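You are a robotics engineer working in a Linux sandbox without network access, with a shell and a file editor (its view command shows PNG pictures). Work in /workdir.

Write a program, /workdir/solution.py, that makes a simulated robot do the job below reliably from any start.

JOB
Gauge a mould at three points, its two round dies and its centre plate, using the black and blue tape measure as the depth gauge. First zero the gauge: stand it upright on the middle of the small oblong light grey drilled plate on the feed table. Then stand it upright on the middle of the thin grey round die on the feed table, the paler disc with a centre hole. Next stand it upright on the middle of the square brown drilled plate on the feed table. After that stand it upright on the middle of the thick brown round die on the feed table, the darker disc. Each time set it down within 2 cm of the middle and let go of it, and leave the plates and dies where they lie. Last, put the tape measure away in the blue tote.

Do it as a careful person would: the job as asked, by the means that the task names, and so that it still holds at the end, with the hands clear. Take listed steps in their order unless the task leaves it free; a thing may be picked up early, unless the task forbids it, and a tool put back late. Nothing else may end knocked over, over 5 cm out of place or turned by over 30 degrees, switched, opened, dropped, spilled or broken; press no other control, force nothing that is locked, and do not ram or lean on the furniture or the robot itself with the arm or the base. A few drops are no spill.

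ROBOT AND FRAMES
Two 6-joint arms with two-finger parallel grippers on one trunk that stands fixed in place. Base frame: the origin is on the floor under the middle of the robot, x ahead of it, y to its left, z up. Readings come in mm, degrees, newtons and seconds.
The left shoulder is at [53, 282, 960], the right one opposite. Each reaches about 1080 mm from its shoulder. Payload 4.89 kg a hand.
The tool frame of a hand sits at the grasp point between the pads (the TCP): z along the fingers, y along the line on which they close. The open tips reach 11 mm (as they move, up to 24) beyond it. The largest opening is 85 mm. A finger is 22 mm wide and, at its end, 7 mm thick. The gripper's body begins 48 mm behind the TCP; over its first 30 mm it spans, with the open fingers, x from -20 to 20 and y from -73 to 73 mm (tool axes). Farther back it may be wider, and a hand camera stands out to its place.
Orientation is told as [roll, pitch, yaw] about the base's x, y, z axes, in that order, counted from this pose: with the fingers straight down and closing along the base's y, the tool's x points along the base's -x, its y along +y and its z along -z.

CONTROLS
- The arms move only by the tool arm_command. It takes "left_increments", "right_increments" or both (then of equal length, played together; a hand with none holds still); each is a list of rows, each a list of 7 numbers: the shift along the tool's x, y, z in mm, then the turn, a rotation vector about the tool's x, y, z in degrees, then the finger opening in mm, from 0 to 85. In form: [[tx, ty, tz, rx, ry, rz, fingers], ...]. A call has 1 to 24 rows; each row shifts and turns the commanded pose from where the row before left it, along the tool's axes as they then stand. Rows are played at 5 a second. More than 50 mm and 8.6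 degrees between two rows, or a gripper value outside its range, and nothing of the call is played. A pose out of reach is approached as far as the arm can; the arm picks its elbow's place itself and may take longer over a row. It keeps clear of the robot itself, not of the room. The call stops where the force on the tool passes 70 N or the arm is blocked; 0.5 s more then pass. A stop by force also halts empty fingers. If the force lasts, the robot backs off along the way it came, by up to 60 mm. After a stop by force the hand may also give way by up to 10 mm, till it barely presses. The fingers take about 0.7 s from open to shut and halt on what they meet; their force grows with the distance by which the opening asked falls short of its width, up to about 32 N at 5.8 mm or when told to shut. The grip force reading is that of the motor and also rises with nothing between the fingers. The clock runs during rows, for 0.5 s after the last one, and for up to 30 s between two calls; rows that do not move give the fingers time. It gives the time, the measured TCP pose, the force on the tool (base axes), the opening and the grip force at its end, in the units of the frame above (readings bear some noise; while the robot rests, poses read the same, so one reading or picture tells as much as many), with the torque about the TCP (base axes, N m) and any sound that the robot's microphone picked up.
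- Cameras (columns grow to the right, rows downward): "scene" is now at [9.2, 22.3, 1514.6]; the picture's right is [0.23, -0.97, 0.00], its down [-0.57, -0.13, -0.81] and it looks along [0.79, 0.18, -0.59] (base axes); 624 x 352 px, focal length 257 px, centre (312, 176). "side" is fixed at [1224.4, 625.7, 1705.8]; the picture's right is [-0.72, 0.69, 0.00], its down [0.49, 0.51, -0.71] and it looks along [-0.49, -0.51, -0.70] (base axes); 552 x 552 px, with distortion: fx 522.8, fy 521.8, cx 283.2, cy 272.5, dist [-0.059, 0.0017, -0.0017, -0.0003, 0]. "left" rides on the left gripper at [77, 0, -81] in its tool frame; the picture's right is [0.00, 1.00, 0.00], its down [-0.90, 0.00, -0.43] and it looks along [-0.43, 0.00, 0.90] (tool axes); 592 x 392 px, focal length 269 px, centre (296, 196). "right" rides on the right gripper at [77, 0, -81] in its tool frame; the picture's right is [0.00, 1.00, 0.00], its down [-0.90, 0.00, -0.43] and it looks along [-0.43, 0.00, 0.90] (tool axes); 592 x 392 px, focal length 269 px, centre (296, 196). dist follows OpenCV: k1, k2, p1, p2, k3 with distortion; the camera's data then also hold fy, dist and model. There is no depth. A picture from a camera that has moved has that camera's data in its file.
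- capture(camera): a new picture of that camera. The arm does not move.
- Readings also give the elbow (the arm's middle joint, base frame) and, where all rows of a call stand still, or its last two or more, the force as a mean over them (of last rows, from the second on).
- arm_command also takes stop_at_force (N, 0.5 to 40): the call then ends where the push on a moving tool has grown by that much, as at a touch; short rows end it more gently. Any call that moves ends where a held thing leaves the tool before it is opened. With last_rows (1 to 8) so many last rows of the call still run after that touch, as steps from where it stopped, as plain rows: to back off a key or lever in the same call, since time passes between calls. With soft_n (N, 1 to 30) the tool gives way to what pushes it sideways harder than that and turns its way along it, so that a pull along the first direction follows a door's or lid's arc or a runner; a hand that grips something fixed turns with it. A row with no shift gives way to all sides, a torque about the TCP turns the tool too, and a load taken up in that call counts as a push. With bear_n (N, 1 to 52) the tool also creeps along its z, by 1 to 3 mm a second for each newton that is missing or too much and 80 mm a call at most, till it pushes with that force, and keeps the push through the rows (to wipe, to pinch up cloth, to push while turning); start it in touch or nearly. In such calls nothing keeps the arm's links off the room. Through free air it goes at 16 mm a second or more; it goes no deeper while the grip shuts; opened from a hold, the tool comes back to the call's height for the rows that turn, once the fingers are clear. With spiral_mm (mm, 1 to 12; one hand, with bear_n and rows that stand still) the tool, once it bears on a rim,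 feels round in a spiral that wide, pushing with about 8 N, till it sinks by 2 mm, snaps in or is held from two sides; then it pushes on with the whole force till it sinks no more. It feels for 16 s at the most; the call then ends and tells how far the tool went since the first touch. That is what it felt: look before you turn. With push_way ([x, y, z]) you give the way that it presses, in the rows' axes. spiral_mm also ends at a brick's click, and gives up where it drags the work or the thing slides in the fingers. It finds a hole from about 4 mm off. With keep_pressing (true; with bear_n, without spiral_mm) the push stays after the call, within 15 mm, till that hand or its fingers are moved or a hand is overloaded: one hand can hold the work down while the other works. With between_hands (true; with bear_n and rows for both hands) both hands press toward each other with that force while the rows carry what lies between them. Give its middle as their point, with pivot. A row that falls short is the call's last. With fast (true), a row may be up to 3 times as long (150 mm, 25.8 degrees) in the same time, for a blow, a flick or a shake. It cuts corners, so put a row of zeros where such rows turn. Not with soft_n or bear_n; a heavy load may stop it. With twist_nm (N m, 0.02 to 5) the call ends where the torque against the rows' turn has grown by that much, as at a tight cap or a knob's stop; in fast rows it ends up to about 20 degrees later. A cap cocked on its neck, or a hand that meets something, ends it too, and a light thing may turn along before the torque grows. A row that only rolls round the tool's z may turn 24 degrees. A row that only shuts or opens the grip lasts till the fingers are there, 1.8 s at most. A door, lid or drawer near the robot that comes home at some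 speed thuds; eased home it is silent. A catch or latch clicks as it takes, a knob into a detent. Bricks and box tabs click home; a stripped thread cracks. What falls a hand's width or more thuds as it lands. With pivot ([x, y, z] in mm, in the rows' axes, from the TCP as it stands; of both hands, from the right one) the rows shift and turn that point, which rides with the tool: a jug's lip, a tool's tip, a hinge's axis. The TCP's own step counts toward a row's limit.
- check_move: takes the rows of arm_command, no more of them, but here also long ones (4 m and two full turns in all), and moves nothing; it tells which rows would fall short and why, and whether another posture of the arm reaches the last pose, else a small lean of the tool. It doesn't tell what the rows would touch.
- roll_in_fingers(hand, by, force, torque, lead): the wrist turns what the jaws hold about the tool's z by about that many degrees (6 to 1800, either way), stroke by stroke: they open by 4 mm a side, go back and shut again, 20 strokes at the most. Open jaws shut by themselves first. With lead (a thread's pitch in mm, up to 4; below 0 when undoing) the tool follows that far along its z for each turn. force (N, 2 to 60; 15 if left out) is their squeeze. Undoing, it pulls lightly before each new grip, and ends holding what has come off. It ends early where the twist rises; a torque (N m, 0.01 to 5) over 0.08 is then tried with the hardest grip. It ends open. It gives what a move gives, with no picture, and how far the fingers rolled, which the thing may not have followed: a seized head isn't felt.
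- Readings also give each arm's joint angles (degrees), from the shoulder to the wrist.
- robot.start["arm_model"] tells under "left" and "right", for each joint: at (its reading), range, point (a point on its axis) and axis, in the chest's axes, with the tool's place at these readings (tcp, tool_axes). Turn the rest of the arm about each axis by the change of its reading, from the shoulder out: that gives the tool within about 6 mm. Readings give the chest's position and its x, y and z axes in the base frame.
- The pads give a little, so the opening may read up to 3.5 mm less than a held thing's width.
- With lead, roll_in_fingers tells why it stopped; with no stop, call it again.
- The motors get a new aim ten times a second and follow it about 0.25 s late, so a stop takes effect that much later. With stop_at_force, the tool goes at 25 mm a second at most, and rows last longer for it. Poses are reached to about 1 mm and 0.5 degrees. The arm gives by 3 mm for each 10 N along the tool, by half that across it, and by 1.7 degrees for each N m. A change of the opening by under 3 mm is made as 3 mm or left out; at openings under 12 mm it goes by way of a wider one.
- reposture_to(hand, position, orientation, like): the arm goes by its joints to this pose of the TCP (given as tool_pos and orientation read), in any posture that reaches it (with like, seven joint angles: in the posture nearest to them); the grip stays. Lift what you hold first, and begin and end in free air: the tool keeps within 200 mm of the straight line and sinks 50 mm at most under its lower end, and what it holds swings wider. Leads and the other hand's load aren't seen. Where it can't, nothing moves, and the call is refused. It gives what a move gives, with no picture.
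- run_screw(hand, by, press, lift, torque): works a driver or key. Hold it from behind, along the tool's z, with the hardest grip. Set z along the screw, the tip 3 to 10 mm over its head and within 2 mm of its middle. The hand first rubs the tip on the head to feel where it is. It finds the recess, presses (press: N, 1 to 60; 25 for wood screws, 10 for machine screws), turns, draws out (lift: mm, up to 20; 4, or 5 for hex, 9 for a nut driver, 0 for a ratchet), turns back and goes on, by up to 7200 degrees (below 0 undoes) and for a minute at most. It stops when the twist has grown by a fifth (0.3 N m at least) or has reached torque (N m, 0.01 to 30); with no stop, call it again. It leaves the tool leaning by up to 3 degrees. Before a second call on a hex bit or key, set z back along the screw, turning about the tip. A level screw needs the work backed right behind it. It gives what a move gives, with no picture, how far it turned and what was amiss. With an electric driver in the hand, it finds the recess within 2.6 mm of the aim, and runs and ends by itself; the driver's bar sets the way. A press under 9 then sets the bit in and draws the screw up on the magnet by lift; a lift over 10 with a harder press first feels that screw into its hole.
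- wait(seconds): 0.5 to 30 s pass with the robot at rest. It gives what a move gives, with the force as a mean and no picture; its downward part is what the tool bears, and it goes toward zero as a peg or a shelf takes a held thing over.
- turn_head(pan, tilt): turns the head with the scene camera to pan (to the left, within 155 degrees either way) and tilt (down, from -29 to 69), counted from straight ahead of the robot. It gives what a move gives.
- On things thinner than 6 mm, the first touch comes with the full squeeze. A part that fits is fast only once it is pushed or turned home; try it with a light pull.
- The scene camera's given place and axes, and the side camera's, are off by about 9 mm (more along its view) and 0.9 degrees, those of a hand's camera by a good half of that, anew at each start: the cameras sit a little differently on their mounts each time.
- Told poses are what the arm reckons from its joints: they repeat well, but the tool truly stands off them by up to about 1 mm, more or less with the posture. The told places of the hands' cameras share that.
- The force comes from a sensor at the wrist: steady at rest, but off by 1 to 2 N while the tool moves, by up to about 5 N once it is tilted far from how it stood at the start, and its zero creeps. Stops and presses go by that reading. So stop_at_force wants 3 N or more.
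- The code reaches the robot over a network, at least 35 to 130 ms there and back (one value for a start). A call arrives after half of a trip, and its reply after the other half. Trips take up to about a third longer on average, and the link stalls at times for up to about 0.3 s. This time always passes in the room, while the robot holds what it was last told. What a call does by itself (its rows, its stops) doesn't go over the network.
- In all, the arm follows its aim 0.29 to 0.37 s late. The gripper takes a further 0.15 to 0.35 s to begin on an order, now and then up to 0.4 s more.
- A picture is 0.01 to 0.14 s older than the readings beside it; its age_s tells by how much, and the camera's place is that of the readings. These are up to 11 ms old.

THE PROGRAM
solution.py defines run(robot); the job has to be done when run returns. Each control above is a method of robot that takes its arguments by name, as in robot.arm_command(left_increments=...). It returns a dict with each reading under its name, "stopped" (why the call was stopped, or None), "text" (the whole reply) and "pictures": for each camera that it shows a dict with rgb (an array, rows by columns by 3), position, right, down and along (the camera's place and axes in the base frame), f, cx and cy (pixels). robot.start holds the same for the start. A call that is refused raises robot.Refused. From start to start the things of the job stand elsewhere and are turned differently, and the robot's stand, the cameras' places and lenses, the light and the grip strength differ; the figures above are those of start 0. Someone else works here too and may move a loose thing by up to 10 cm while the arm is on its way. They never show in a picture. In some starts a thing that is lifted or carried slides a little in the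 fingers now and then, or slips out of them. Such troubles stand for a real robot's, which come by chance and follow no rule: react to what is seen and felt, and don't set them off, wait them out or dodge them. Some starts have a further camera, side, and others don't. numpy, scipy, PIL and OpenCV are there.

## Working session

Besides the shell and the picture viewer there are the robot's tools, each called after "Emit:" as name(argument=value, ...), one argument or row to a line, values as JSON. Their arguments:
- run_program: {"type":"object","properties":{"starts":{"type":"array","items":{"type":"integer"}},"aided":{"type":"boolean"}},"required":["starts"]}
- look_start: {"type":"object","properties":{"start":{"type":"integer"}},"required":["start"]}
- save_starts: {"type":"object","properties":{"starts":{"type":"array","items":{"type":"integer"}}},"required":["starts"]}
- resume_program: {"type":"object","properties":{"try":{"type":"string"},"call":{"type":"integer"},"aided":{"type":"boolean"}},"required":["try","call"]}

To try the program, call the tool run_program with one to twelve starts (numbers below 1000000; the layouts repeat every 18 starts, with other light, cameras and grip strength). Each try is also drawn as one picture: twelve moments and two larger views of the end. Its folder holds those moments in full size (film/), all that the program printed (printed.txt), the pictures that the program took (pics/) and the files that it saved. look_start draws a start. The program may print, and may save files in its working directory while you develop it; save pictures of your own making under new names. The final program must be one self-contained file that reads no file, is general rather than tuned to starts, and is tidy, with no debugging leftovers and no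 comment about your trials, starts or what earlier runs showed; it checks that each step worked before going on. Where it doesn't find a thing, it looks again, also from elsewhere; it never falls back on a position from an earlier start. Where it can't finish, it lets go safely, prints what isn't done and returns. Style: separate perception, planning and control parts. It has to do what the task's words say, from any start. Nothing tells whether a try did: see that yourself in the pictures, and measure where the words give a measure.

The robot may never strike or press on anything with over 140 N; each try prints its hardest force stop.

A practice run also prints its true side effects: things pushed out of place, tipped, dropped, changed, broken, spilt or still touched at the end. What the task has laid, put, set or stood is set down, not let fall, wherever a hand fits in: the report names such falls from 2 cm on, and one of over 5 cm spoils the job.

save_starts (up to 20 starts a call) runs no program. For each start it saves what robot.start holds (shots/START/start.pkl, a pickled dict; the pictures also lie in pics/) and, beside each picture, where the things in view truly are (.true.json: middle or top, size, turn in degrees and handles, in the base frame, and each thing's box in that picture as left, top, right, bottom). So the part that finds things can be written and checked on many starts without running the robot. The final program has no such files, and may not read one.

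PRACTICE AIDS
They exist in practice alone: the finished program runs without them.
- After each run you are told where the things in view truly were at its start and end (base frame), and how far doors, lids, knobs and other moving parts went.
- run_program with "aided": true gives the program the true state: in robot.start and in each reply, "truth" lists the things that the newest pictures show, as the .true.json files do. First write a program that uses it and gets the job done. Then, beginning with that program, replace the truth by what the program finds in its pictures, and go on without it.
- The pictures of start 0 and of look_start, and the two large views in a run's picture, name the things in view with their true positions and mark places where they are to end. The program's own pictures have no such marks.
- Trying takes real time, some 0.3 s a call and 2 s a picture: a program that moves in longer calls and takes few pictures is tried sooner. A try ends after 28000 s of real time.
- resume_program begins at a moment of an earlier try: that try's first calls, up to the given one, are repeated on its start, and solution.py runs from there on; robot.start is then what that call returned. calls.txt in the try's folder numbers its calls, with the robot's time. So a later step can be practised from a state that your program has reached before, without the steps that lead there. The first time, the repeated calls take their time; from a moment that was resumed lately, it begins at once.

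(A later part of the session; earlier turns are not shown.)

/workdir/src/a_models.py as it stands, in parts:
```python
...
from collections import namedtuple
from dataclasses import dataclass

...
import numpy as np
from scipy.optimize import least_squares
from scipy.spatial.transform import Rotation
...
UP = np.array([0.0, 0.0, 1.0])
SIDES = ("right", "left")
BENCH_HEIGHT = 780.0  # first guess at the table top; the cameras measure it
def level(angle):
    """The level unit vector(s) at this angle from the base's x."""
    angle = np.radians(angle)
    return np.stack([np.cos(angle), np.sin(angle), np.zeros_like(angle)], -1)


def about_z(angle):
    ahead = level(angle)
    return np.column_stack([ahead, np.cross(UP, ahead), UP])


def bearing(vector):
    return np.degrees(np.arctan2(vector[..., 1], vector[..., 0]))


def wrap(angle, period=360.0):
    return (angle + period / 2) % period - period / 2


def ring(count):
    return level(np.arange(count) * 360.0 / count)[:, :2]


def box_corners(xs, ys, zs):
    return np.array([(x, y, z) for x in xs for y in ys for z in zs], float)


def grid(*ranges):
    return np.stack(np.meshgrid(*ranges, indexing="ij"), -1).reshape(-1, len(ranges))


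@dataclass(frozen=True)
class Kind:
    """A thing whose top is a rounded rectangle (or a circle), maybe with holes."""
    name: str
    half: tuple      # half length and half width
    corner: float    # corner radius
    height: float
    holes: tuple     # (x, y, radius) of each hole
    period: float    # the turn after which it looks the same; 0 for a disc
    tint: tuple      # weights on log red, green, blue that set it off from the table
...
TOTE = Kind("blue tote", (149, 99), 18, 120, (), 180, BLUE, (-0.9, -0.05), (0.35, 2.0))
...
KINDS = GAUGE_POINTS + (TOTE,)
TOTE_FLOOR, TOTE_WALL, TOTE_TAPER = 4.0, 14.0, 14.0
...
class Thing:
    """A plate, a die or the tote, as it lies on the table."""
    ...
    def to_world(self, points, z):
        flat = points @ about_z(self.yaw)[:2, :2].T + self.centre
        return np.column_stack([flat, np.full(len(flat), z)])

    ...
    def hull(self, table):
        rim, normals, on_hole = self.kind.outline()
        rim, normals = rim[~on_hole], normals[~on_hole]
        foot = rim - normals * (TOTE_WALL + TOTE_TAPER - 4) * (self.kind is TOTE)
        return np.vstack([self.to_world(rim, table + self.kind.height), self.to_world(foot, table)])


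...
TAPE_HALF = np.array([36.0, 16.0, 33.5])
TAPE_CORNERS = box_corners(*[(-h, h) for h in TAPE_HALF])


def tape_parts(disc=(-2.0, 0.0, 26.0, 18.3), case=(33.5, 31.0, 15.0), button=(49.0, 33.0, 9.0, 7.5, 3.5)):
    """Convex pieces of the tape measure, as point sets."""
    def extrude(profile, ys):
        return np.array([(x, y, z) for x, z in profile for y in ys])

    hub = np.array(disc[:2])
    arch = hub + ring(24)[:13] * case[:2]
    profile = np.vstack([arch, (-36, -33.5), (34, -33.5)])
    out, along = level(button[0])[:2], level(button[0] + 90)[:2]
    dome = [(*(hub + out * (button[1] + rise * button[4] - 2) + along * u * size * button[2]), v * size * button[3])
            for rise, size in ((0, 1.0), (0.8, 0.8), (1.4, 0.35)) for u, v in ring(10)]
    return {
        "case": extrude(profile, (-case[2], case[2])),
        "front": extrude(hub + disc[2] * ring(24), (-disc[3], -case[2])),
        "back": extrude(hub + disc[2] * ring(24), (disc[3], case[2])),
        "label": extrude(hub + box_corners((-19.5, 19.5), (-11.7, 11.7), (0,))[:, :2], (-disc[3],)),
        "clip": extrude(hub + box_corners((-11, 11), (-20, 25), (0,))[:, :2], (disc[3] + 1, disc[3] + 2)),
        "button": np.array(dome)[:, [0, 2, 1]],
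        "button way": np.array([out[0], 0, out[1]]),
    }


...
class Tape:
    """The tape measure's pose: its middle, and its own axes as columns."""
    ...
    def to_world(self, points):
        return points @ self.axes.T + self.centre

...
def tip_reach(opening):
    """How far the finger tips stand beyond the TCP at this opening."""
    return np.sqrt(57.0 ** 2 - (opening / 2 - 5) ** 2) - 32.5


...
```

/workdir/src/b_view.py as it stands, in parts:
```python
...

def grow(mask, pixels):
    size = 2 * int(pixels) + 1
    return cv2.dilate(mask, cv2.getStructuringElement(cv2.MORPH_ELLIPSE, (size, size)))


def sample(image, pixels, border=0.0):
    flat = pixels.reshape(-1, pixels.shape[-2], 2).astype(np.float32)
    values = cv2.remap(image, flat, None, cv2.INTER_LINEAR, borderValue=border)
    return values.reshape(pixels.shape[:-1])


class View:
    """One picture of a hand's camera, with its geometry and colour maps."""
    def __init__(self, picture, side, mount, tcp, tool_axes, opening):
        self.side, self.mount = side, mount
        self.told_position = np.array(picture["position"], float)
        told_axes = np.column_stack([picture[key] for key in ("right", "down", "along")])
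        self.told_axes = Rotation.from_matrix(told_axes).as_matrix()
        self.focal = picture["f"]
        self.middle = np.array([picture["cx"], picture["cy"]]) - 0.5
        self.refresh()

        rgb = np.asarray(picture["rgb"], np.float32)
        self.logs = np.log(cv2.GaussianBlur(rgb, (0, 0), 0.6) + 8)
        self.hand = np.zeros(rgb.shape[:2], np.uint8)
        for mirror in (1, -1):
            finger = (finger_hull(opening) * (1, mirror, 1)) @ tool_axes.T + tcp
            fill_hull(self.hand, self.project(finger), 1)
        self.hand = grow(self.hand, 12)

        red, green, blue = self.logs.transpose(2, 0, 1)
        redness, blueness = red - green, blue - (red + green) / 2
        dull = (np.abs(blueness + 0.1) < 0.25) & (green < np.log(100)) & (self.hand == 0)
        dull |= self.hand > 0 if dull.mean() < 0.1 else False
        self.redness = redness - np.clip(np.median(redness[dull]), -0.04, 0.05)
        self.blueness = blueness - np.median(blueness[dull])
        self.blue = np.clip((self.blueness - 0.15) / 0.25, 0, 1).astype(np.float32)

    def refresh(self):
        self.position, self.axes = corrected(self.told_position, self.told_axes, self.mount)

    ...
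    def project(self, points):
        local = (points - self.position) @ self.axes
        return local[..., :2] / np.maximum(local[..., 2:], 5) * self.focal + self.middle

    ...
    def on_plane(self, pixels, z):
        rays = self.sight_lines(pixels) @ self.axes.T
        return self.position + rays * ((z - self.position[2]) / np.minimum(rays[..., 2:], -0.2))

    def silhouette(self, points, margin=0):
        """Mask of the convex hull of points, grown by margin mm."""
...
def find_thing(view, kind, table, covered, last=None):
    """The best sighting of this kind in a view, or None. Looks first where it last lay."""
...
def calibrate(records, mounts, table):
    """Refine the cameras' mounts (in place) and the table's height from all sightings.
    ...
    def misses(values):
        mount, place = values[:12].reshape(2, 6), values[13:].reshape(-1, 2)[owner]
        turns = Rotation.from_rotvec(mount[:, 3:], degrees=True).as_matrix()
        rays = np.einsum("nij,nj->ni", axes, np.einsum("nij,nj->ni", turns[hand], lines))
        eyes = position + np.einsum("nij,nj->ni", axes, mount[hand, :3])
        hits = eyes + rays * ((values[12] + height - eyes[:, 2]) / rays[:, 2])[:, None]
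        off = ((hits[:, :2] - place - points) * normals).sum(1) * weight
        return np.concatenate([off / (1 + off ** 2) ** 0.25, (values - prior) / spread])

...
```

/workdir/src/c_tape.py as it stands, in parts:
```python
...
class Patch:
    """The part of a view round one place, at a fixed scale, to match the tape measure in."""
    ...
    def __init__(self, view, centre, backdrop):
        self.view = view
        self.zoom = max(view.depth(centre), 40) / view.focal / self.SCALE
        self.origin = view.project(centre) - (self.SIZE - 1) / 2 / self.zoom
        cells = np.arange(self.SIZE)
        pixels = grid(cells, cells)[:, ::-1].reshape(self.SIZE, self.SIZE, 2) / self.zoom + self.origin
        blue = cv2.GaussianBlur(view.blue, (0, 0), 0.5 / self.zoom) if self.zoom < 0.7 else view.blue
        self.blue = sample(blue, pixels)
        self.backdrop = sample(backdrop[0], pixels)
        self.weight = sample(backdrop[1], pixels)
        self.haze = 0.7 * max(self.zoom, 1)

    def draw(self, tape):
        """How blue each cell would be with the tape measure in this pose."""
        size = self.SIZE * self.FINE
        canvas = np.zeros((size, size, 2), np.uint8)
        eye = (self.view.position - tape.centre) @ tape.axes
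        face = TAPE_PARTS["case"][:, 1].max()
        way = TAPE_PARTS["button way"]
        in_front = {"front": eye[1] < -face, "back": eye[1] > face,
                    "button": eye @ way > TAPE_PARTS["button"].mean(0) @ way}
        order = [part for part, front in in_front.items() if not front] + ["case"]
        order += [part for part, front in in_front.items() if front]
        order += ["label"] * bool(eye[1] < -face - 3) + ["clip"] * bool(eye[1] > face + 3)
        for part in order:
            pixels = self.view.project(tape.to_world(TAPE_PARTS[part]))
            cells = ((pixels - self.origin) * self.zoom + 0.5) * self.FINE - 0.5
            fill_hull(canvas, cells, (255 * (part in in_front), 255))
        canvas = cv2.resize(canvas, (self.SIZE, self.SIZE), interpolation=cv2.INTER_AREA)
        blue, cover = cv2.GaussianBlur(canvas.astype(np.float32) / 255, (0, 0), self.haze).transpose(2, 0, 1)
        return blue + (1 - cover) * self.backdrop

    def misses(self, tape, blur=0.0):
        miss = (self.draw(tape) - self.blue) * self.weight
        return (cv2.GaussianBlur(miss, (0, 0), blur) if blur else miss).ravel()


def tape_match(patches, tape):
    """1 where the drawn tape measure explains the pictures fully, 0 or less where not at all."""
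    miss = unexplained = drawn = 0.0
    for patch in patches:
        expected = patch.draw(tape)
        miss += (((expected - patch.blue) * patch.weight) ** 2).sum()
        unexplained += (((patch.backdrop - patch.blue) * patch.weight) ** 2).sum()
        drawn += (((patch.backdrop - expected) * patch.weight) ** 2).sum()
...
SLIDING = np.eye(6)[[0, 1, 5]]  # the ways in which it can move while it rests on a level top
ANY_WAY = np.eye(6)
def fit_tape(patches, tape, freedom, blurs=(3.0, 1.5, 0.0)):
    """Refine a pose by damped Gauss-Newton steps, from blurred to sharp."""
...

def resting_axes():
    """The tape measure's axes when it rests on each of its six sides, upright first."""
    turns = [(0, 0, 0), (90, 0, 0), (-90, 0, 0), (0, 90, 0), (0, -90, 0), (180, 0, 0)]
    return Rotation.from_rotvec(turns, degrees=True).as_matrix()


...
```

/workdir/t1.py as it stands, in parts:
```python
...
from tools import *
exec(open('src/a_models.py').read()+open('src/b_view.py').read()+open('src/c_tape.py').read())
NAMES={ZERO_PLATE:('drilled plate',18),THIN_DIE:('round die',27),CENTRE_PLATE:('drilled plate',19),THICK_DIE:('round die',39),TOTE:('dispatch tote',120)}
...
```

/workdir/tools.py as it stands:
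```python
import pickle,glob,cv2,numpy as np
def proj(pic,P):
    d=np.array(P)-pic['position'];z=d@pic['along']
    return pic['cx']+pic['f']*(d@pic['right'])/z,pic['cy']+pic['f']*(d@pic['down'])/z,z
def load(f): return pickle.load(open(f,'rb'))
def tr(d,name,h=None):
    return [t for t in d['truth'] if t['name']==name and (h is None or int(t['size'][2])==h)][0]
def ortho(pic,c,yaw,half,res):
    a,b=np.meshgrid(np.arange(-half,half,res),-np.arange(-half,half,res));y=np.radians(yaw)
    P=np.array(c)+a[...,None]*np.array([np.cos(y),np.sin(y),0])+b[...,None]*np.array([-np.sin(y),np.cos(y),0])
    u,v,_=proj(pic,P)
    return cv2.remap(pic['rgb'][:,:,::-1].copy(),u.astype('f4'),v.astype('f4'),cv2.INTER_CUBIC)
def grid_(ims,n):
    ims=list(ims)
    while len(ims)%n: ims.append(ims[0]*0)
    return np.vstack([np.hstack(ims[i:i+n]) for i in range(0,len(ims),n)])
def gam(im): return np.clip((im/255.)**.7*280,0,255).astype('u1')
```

View /workdir/runs/003_start4/film.png

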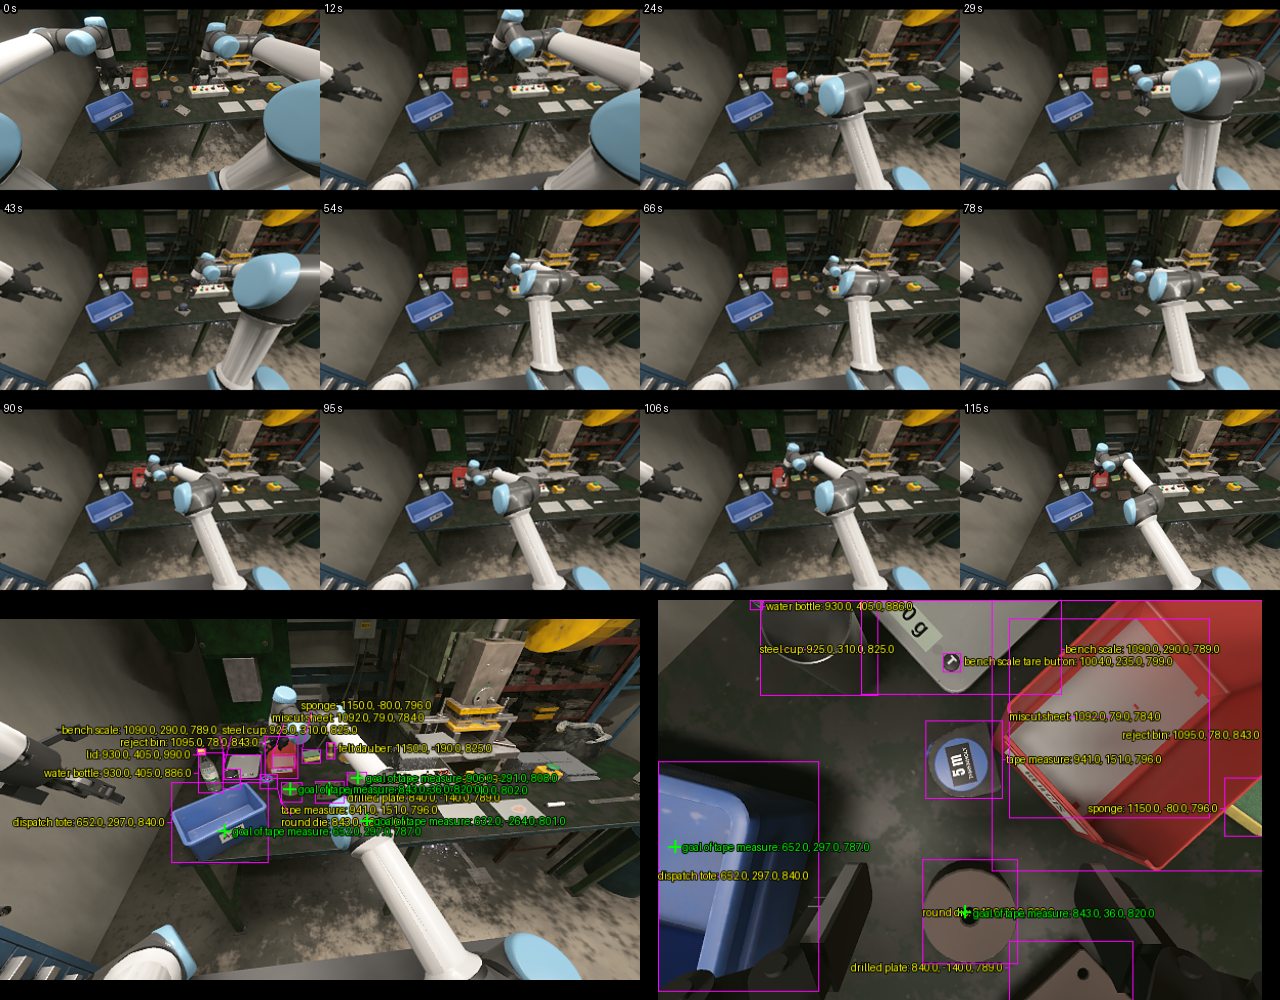

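```bash
cd /workdir && cat solution.py | tail -70; cat mont.py summ.py; ls runs/003_start4 runs/002_start0 runs/005_start0 | head -150 | tr '\n' ' '
```

```text
    z=s*h-c*UP;x=c*h+s*UP
    return x,np.cross(z,x),z
def ik(side,p,heading,lean):
    sg=1 if side=='right' else -1
    B=np.array([60,-420*sg,960.])
    x,y,z=axes_v(heading,lean)
    W=p-242*z-B
    az=np.arctan2(W[...,1],W[...,0])-sg*np.arcsin(np.clip(134/np.hypot(W[...,0],W[...,1]),-1,1))
    u=np.stack([np.cos(az),np.sin(az),0*az],-1);n=np.cross(UP,u)
    a=np.cross(z,n);sw=np.linalg.norm(a,axis=-1);a=a/sw[...,None]
    V=W-100*a
    st=np.hypot((V*u).sum(-1),V[...,2])
    roll=np.degrees(np.arctan2((a*y).sum(-1),-(a*x).sum(-1)))
    return st,roll,sw,V[...,2]+960
def cost(side,p,heading,lean):
    c=0
    for dz in (0,100):
        st,roll,sw,zz=ik(side,p+dz*UP,heading,lean)
        c=c+np.where((st>812)|(abs(roll)>168)|(sw<.5),1e3,0)+(np.maximum(st-760,0)/25)**2+(np.maximum(abs(roll)-150,0)/15)**2
    return c+((lean-20)/15)**2
H=np.arange(0,360,5.);LE=np.arange(0,51,5.)
def plan(c,yaw,sites):
    togo=np.zeros(len(H))
    for k in range(len(sites)-1,0,-1):
        best=np.full(len(H),1e9)
        for side in('left','right'):
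            a=cost(side,sites[k-1],H[None],LE[:,None]);b=(cost(side,sites[k],H[None],LE[:,None])+togo).min(1)
            b=b+(np.maximum(LE-20,0) if k==len(sites)-1 else 8*(side=="left"))
            best=np.minimum(best,(a+b[:,None]).min(0))
        togo=np.minimum(best,np.roll(best,len(H)//2))
    opts=[]
    for side in('left','right'):
        for h0 in (yaw%360,(yaw+180)%360):
            t=cost(side,c,h0,LE[:,None])+cost(side,sites[0],H[None],LE[:,None])+togo
            r0=ik(side,c,h0,LE[:,None])[1];r1=ik(side,sites[0],H[None],LE[:,None])[1]
            t=t+(0 if side=="right" or len(sites)==1 else 8)+abs(r0-r1)/60+(np.maximum(LE-20,0)[:,None] if len(sites)==1 else 0)
            i,j=np.unravel_index(t.argmin(),t.shape);opts.append((t[i,j],side,h0,H[j],LE[i]))
    return min(opts)
def unwrap(side,p,heading,lean):
    roll=ik(side,np.array(p,float),heading,lean)[1]
    sg=1 if side=='right' else -1
    az=np.degrees(np.arctan2(p[1]+420*sg,p[0]-60))-8*sg
    ref=az+180-roll
    return float(heading+360*np.round((ref-heading)/360))
import sys
def run(robot):
    out=sys.stdout;sys.stdout=open('log.txt','w')
    R=Hand(robot,'right');L=Hand(robot,'left')
    def go(h,p,heading,lean,**kw): return h.go(p,unwrap(h.side,p,heading,lean),lean,**kw)
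    def tape(r): return [t for t in r['truth'] if t['name']=='tape measure'][0]
    def both(tag):
        L.snap(tag);pickle.dump((R.p,R.R),open(f'rightpose_{tag}.pkl','wb'))
    L.go([420,330,1250])
    c=np.array(tape(robot.start)['centre'])
    def views(c,tag):
        for hd,ln in((30,25),(90,25),(150,10),(210,0),(270,0),(330,25)):
            A=hand_axes(hd,ln);go(R,c-A@np.array([-.43,0,.9])*200-A@np.array([77,0,-81.]),hd,ln);t=tape(R.snap(tag))
        print(tag,t,file=out)
    go(R,c+[0,0,130],180,-35);R.go(c+[0,0,2],step=10,stop_at_force=5);R.snap('lengthopen');r=R.grip(0);print(r['right_width'],file=out)
    R.go(c+[0,0,130]);R.snap('lengthheld')
    g=np.array([730,-330,780+18])
    go(R,g+[0,0,100],90,55);R.go(g+[0,0,25]);r=R.go(g-[0,0,10],step=3,stop_at_force=4);print(R.p,r['stopped'][:30],file=out)
    p=R.p.copy();R.grip(85);R.go(R.p+[0,0,100]);views(g,'lying')
    go(R,p+[0,0,100],90,55);R.go(p,step=10,stop_at_force=5);r=R.grip(0);print(r['right_width'],file=out)
    R.go(p+[0,0,120]);go(R,g+[0,0,120],90,-35);R.go(g+[0,0,50]);r=R.go(g,step=3,stop_at_force=4);print(R.p,r['stopped'][:30],file=out)
    R.grip(85);R.go(R.p+[0,0,100]);views(g+[0,0,15],'erected')
    go(R,g+[0,0,120],270,-35);R.go(g+[0,0,17],step=10,stop_at_force=5);r=R.grip(0);print(r['right_width'],file=out)
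    R.go(g+[0,0,120]);go(R,g+[0,0,100],90,55);R.go(g+[0,0,25]);r=R.go(g-[0,0,10],step=3,stop_at_force=4);print(R.p,r['stopped'][:30],file=out)
    R.grip(85);R.go(R.p+[0,0,100]);views(g,'lyingB')
    sys.stdout.flush();sys.stdout=out
import pickle,sys,numpy as np,cv2
cam=sys.argv[1]; out=sys.argv[2]; ncol=int(sys.argv[3])
ims=[]
for i in map(int,sys.argv[4:]):
    s=pickle.load(open(f'shots/{i}/start.pkl','rb'))
    if cam not in s['pictures']: continue
    im=s['pictures'][cam]['rgb'][:,:,::-1].copy()
    cv2.putText(im,str(i),(5,20),0,0.7,(0,255,255),2)
    ims.append(im)
while len(ims)%ncol: ims.append(ims[0]*0)
cv2.imwrite(out,np.vstack([np.hstack(ims[i:i+ncol]) for i in range(0,len(ims),ncol)]))
import pickle,json,glob,sys,numpy as np
for i in map(int,sys.argv[1:]):
    s=pickle.load(open(f'shots/{i}/start.pkl','rb'))
    th={}
    for f in glob.glob(f'shots/{i}/pics/*.true.json'):
        for t in json.load(open(f))['things']:
            th[(t['name'],str(t.get('centre',t.get('top'))))]=t
    print('==',i,s['left_tool_pos'],s['right_tool_pos'],s['chest position'],s['head pan, tilt'],{c:p['f'] for c,p in s['pictures'].items()})
    for t in sorted(th.values(),key=lambda t:(t['name'],t.get('size',[0,0,0])[2])):
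        print('   ',*[v if k in('name','centre','size','yaw','tilt','foot_top_z') else (k,v) for k,v in t.items() if k!='box'])
runs/002_start0: calls.txt film film.png pics printed.txt snap_right_001_survey.pkl snap_right_002_tape_30_25_150.pkl snap_right_003_tape_30_0_120.pkl snap_right_004_tape_60_0_120.pkl snap_right_005_tape_90_0_120.pkl snap_right_006_tape_90_25_120.pkl snap_right_007_tape_90_25_70.pkl snap_right_008_tape_90_0_70.pkl snap_right_009_tape_135_0_70.pkl snap_right_010_tape_180_0_70.pkl snap_right_011_tape_180_-20_70.pkl snap_right_012_tape_180_-20_120.pkl snap_right_013_open.pkl snap_right_014_shut.pkl snap_right_015_held.pkl snap_right_016_over.pkl snap_right_017_near.pkl snap_right_018_touch.pkl snap_right_019_released.pkl snap_right_020_after.pkl solution.py  runs/003_start4: calls.txt film film.png pics printed.txt snap_left_001_survey.pkl snap_right_001_survey.pkl snap_right_002_pre0.pkl snap_right_003_low0.pkl snap_right_004_held0.pkl snap_right_005_over0.pkl snap_right_006_near0.pkl snap_right_007_after0.pkl snap_right_008_pre1.pkl snap_right_009_low1.pkl snap_right_010_held1.pkl snap_right_011_over1.pkl snap_right_012_near1.pkl snap_right_013_after1.pkl snap_right_014_pre2.pkl snap_right_015_low2.pkl snap_right_016_held2.pkl snap_right_017_over2.pkl snap_right_018_near2.pkl snap_right_019_after2.pkl snap_right_020_pre3.pkl snap_right_021_low3.pkl snap_right_022_held3.pkl snap_right_023_over3.pkl snap_right_024_near3.pkl snap_right_025_after3.pkl snap_right_026_pre4.pkl snap_right_027_low4.pkl snap_right_028_lost.pkl snap_right_029_fallen.pkl snap_right_030_fallen.pkl solution.py  runs/005_start0: calls.txt film film.png log.txt pics printed.txt snap_right_001_lengthopen.pkl snap_right_002_lengthheld.pkl snap_right_003_lying.pkl snap_right_004_lying.pkl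 snap_right_005_lying.pkl snap_right_006_lying.pkl snap_right_007_lying.pkl snap_right_008_lying.pkl snap_right_009_erected.pkl snap_right_010_erected.pkl snap_right_011_erected.pkl snap_right_012_erected.pkl snap_right_013_erected.pkl snap_right_014_erected.pkl snap_right_015_lyingB.pkl snap_right_016_lyingB.pkl snap_right_017_lyingB.pkl snap_right_018_lyingB.pkl snap_right_019_lyingB.pkl snap_right_020_lyingB.pkl solution.py 
```

```bash
cd /workdir && python - <<'E'
from tools import *
fs=[f'runs/003_start{i}/snap_{s}_001_survey.pkl' for i in (1,4,7) for s in ('right','left')]
cv2.imwrite('viz/a.png',grid_([gam(load(f)['pic']['rgb'][:,:,::-1]) for f in fs],2))
for f in fs[:2]: print(load(f)['p'])
E
python summ.py 4 7 | cut -c1-150
```

```text
[ 619.6 -130.1 1200.1]
[ 560.1  329.9 1200. ]
== 4 [571.0, 186.8, 1146.8] [559.2, -317.8, 1118.8] [-0.0, -0.1, 959.9] [-6.2, 42.3] {'scene': 230.8, 'right': 268.9, 'left': 268.9, 'side': 617.4}
    dispatch tote [652.0, 297.0, 840.0] [300.0, 200.0, 120.0] -58.0 0 [780.0, 900.0]
    drilled plate [632.0, -264.0, 789.0] [84.0, 108.0, 18.0] 131.0 0 [780.0, 798.0]
    drilled plate [840.0, -140.0, 789.0] [123.0, 123.0, 19.0] -90.0 0 [780.0, 799.0]
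    emergency stop knob [835.0, -420.0, 869.0] ('handles', [[835.0, -420.0, 870.0]]) ('moves', 'slides') ('axis', [0.0, 0.0, -1.0]) ('now', 0.0) ('shu
    lid [930.0, 405.0, 990.0] [32.0, 32.0, 13.0] -90.0 0 [983.0, 996.0]
    round die [906.0, -291.0, 794.0] [106.0, 106.0, 27.0] 29.0 0 [780.0, 807.0]
    round die [843.0, 36.0, 800.0] [95.0, 95.0, 39.0] -74.0 0 [780.0, 819.0]
    start button [820.0, -485.0, 852.0] ('moves', 'slides') ('axis', [0.0, 0.0, -1.0]) ('now', -0.0) ('shut_open', [0.0, 5.0])
    stop button [820.0, -535.0, 852.0] ('moves', 'slides') ('axis', [0.0, 0.0, -1.0]) ('now', -0.0) ('shut_open', [0.0, 5.0])
    tape measure [710.0, -121.0, 813.0] [72.0, 32.0, 67.0] -90.0 1 [780.0, 847.0]
== 7 [526.7, 190.9, 1191.9] [536.1, -162.3, 1119.1] [0.1, 0.2, 960.1] [6.8, 39.2] {'scene': 280.2, 'right': 268.9, 'left': 268.9, 'side': 531.9}
    dispatch tote [745.0, 367.0, 840.0] [300.0, 200.0, 120.0] -1.0 0 [780.0, 900.0]
    drilled plate [669.0, -135.0, 789.0] [84.0, 108.0, 18.0] -54.0 0 [780.0, 798.0]
    drilled plate [890.0, -40.0, 789.0] [123.0, 123.0, 19.0] -90.0 0 [780.0, 799.0]
    round die [888.0, -215.0, 795.0] [106.0, 106.0, 27.0] -44.0 2 [779.0, 811.0]
    round die [946.0, 114.0, 800.0] [95.0, 95.0, 39.0] 27.0 0 [780.0, 819.0]
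    tape measure [684.0, 15.0, 813.0] [72.0, 32.0, 67.0] -90.0 1 [780.0, 847.0]
```

View /workdir/viz/a.png

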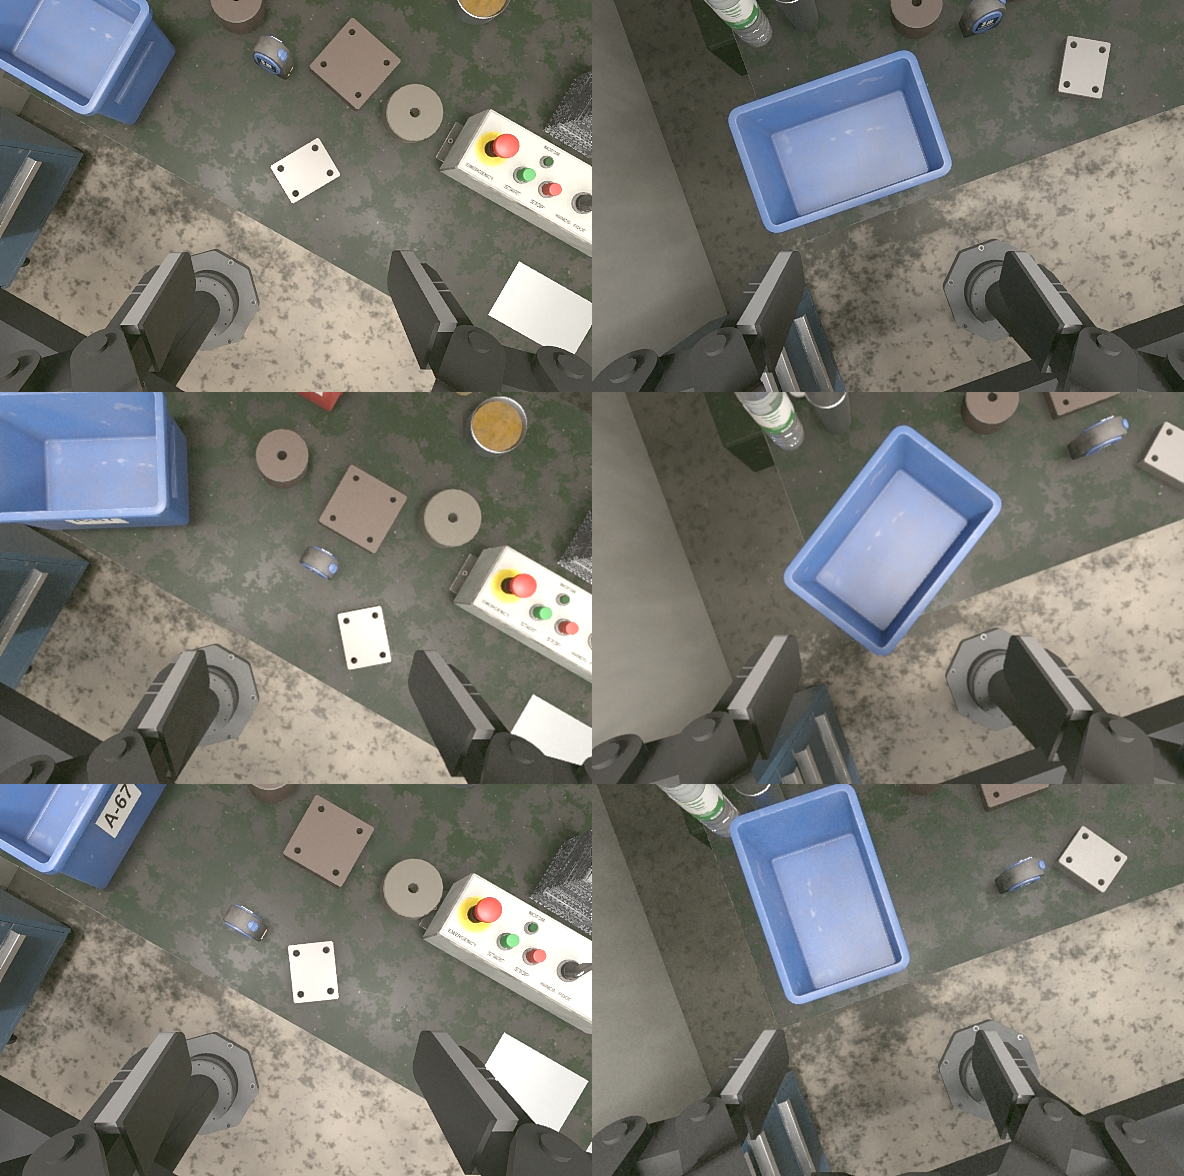

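```bash
cd /workdir && python - <<'E'
import re
s=open('src/a_models.py').read()
i=s.index('def tape_parts');j=s.index('@dataclass\nclass Tape')
s=s[:i]+'''def tape_parts():
    """Convex pieces of the tape measure, as point sets: a dark case with a blue disc on each
    face, a dark label on one disc, a dark clip on the other, and a blue button on its rim."""
    def extrude(profile, ys):
        return np.array([(x, y, z) for x, z in profile for y in ys])

    hub = np.array([-1.3, 1.8])
    case = np.vstack([hub + ring(24)[:13] * (36.6, 32.1), (-36, -33.5), (34, -33.5)])
    disc = hub + 26.7 * ring(24)
    out, along = BUTTON_WAY, np.cross(BUTTON_WAY, (0, 1, 0))
    button = [(hub[0], 9.1 * size * v, hub[1]) + out * rise + along * 11.4 * size * u
              for rise, size in ((34.5, 1.0), (37.7, 0.8), (40.1, 0.35)) for u, v in ring(10)]
    return {
        "case": extrude(case, (-CASE_HALF, CASE_HALF)),
        "front": extrude(disc, (-18.8, -CASE_HALF)),
        "back": extrude(disc, (18.8, CASE_HALF)),
        "label": extrude(hub + grid((-19.5, 19.5), (-11.7, 11.7)), (-18.8,)),
        "clip": extrude(hub + grid((-11, 11), (-20, 25)), (19.8, 20.8)),
        "button": np.array(button),
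    }


TAPE_PARTS = tape_parts()


'''+s[j:]
s=s.replace('''TAPE_CORNERS = box_corners(*[(-h, h) for h in TAPE_HALF])
''','''TAPE_CORNERS = grid(*[(-half, half) for half in TAPE_HALF])
CASE_HALF = 15.1
BUTTON_WAY = np.array([0.673, 0.0, 0.740])
''')
s=s.replace('''def box_corners(xs, ys, zs):
    return np.array([(x, y, z) for x in xs for y in ys for z in zs], float)


def grid(*ranges):
    return np.stack(np.meshgrid(*ranges, indexing="ij"), -1).reshape(-1, len(ranges))
''','''def grid(*ranges):
    """Every combination of the ranges' values, one to a row."""
    return np.stack(np.meshgrid(*ranges, indexing="ij"), -1).reshape(-1, len(ranges)).astype(float)


def unit(vectors):
    return vectors / np.linalg.norm(vectors, axis=-1, keepdims=True)


def apart(a, b):
    """The distance between places, seen from above."""
    return np.linalg.norm(a[..., :2] - b[..., :2], axis=-1)
''').replace('box_corners','grid')
s=s.replace('''def about_z(angle):
    ahead = level(angle)
    return np.column_stack([ahead, np.cross(UP, ahead), UP])''','''def about_z(angle):
    cos, sin, _ = level(angle)
    return np.array([[cos, -sin, 0], [sin, cos, 0], [0, 0, 1]])''')
s=s.replace('from scipy.optimize import least_squares','from scipy.ndimage import maximum_filter1d\nfrom scipy.optimize import least_squares')
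open('src/a_models.py','w').write(s)

s=open('src/b_view.py').read()
s=s.replace('''        dull = (np.abs(blueness + 0.1) < 0.25) & (green < np.log(100)) & (self.hand == 0)
        dull |= self.hand > 0 if dull.mean() < 0.1 else False
''','''        dull = (np.abs(blueness + 0.1) < 0.25) & (green < np.log(100)) & (self.hand == 0)
        if dull.mean() < 0.1:  # little of the table shows: the black fingers serve as grey card
            dull |= self.hand > 0
        self.lightness = green - np.median(green[dull])
''')
s=s.replace('''def grow(mask, pixels):
    size = 2 * int(pixels) + 1
    return cv2.dilate(mask, cv2.getStructuringElement(cv2.MORPH_ELLIPSE, (size, size)))
''','''def grow(image, radius):
    """The largest value within radius of each pixel."""
    steps = np.arange(-int(radius), int(radius) + 1)
    return cv2.dilate(image, (np.hypot(steps, steps[:, None]) <= radius + 0.3).astype(np.uint8))
''')
s=s.replace('''    return values.reshape(pixels.shape[:-1])''','''    return values.reshape(pixels.shape[:-1])''')
open('src/b_view.py','w').write(s)

s=open('src/c_tape.py').read()
s=s.replace('''        face = TAPE_PARTS["case"][:, 1].max()
        way = TAPE_PARTS["button way"]
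        in_front = {"front": eye[1] < -face, "back": eye[1] > face,
                    "button": eye @ way > TAPE_PARTS["button"].mean(0) @ way}
''','''        in_front = {"front": eye[1] < -CASE_HALF, "back": eye[1] > CASE_HALF,
                    "button": (eye - TAPE_PARTS["button"][0]) @ BUTTON_WAY > 0}
''').replace('''bool(eye[1] < -face - 3) + ["clip"] * bool(eye[1] > face + 3)''','''bool(eye[1] < -CASE_HALF - 3) + ["clip"] * bool(eye[1] > CASE_HALF + 3)''')
s=s.replace('''        self.view = view
        self.zoom''','''        self.view, self.centre = view, centre
        self.zoom''')
i=s.index('def resting_axes')
s=s[:i]+'''# Its axes when it rests on each of its six sides: upright, on either face, on an end, on its top.
RESTS = Rotation.from_rotvec([(0, 0, 0), (90, 0, 0), (-90, 0, 0), (0, 90, 0), (0, -90, 0), (180, 0, 0)],
                             degrees=True).as_matrix()


def squared_up(axes):
    """The nearest axes with one of them plumb, and by how many degrees they differ."""
    axis = np.abs(axes[2]).argmax()
    plumb = axes[:, axis] * np.sign(axes[2, axis])
    turn = Rotation.align_vectors([UP], [plumb])[0]
    return turn.as_matrix() @ axes, np.degrees(turn.magnitude())


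def meeting_point(views, points):
    """Where the views' lines of sight through their points come nearest each other."""
    normal, target = 0.01 * np.eye(3), 0.01 * np.mean(points, axis=0)
    for view, point in zip(views, points):
        ray = unit(point - view.position)
        across = np.eye(3) - np.outer(ray, ray)
        normal, target = normal + across, target + across @ point
    return np.linalg.solve(normal, target)


def tape_guesses(patches):
    """Poses that roughly explain the patches: the best two turns with each side down."""
    guesses = []
    for rest in RESTS:
        turns = [about_z(yaw) @ rest for yaw in range(0, 360, 20)]
        poses = [Tape(meeting_point([patch.view for patch in patches],
                                    [patch.best_place(axes) for patch in patches]), axes) for axes in turns]
        poses.sort(key=lambda pose: sum((patch.misses(pose, 1.5) ** 2).sum() for patch in patches))
        guesses += poses[:2]
    return guesses


def odd_spots(view, backdrop, z):
    """Places at height z where a view shows blue, or lacks it, as a tape measure would make it."""
    odd = (np.abs(view.blue - backdrop[0]) * backdrop[1] > 0.5).astype(np.uint8)
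    odd = cv2.morphologyEx(odd, cv2.MORPH_OPEN, np.ones((2, 2), np.uint8))
    pixel = max(view.position[2] - z, 60) / view.focal
    count, labels = cv2.connectedComponents(grow(odd, min(15 / pixel, 30)))
    spots = []
    for label in range(1, count):
        rows, columns = np.nonzero((labels == label) & (odd > 0))
        places = view.on_plane(np.column_stack([columns, rows]), z)
        area = len(rows) * (view.depth(places.mean(0)) / view.focal) ** 2
        if 60 < area < 7000 and np.ptp(places, axis=0).max() < 150:
            spots.append((places.min(0) + places.max(0)) / 2)
    return spots
'''
s=s.replace('''        return (cv2.GaussianBlur(miss, (0, 0), blur) if blur else miss).ravel()
''','''        return (cv2.GaussianBlur(miss, (0, 0), blur) if blur else miss).ravel()

    def best_place(self, axes, reach=20):
        """Where, at the patch's height, a tape measure with these axes fits the picture best."""
        seen, drawn = (cv2.GaussianBlur((blue - self.backdrop) * self.weight, (0, 0), 1.5)
                       for blue in (self.blue, self.draw(Tape(self.centre, axes))))
        misses = cv2.matchTemplate(np.pad(seen, reach), drawn, cv2.TM_SQDIFF)
        shift = (np.array(cv2.minMaxLoc(misses)[2]) - reach) / self.zoom
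        return self.view.on_plane(self.view.project(self.centre) + shift, self.centre[2])
''')
open('src/c_tape.py','w').write(s)
E
cat > src/d_world.py <<'E'


# ---- the world: what all pictures so far have shown -----------------------------------

CELL = 5.0
MAP_XS, MAP_YS = np.arange(250, 1251, CELL), np.arange(-700, 701, CELL)
CELLS = grid(MAP_XS, MAP_YS).reshape(len(MAP_XS), len(MAP_YS), 2)
TALLEST = 240.0  # what no picture has shown to be lower is taken to be this tall


def cell_of(points):
    """Indices of the map's cells under points."""
    return tuple(np.clip(((points[..., i] - values[0]) / CELL + 0.5).astype(int), 0, len(values) - 1)
                 for i, values in enumerate((MAP_XS, MAP_YS)))


class World:
    """The table, the things on it, and how the cameras sit on their mounts."""

    def __init__(self):
        self.mounts = {side: np.zeros(6) for side in SIDES}
        self.table = BENCH_HEIGHT
        self.front = MAP_XS[0]  # the table's near edge
        self.things = {}
        self.clutter = np.full(CELLS.shape[:2], TALLEST, np.float32)  # how tall other things may be

    def survey(self, views):
        """Find the things in the first views, and calibrate the cameras on them."""
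        for slack in (35, 8):
            records = []
            for kind in reversed(KINDS):
                for sighting in filter(None, (self.sight(view, kind) for view in views)):
                    last = records[-1][-1].thing if records else None
                    if not last or last.kind is not kind or apart(last.centre, sighting.thing.centre) > slack:
                        records.append([])
                    records[-1].append(sighting)
                    self.things[kind] = sighting.thing
            if records:
                self.table, centres = calibrate(records, self.mounts, self.table)
                for record, centre in zip(records, centres):
                    thing = record[-1].thing
                    self.things[thing.kind] = Thing(thing.kind, centre, thing.yaw)
            for view in views:
                view.refresh()
        for view in views:
            self.carve(view)
        open_table = grow(self.clutter, 40 / CELL) == 0
        if open_table.any():
            self.front = np.percentile(CELLS[open_table][:, 0], 1) - 40

    def sight(self, view, kind, tape=None):
        covered = np.zeros_like(view.hand)
        if tape:
            covered |= view.silhouette(tape.to_world(TAPE_CORNERS), 4)
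        if kind is not TOTE and TOTE in self.things:
            covered |= view.silhouette(self.things[TOTE].hull(self.table))
        return find_thing(view, kind, self.table, covered, self.things.get(kind))

    def update(self, view, tape=None):
        """Take in a new view; return the kinds whose places it shows."""
        shown = set()
        for kind in KINDS:
            sighting, last = self.sight(view, kind, tape), self.things.get(kind)
            if sighting and sighting.seen > 0.4 and sighting.match > 0.75:
                self.things[kind] = sighting.thing
                shown.add(kind)
            elif sighting and last and apart(sighting.thing.centre, last.centre) < 5:
                shown.add(kind)
        self.carve(view, tape)
        return shown

    def carve(self, view, tape=None):
        """Lower the clutter wherever the view looks through to the bare table or a known thing."""
        bare = ((np.abs(view.lightness) < 0.55) & (np.abs(view.blueness) < 0.25)
                & (view.redness > -0.4) & (view.redness < 0.09))
        bare = cv2.medianBlur(bare.astype(np.uint8), 5)
        bare = 1 - grow(1 - bare, 2)
        free_above = np.where(bare, 0, 2 * TALLEST).astype(np.float32)
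        for thing in self.things.values():
            free_above[view.silhouette(thing.hull(self.table), 5) > 0] = thing.kind.height
            self.clutter[thing.outside(CELLS) < 10] = 0
        if tape:
            free_above[view.silhouette(tape.to_world(TAPE_CORNERS), 4) > 0] = 2 * TALLEST
        free_above[view.hand > 0] = 2 * TALLEST
        for height in np.arange(0, TALLEST, 20):
            points = np.dstack([CELLS, np.full(CELLS.shape[:2], self.table + height)])
            free = sample(free_above, view.project(points), 2 * TALLEST) <= height
            self.clutter[free & (view.depth(points) > 30) & (self.clutter > height)] = height

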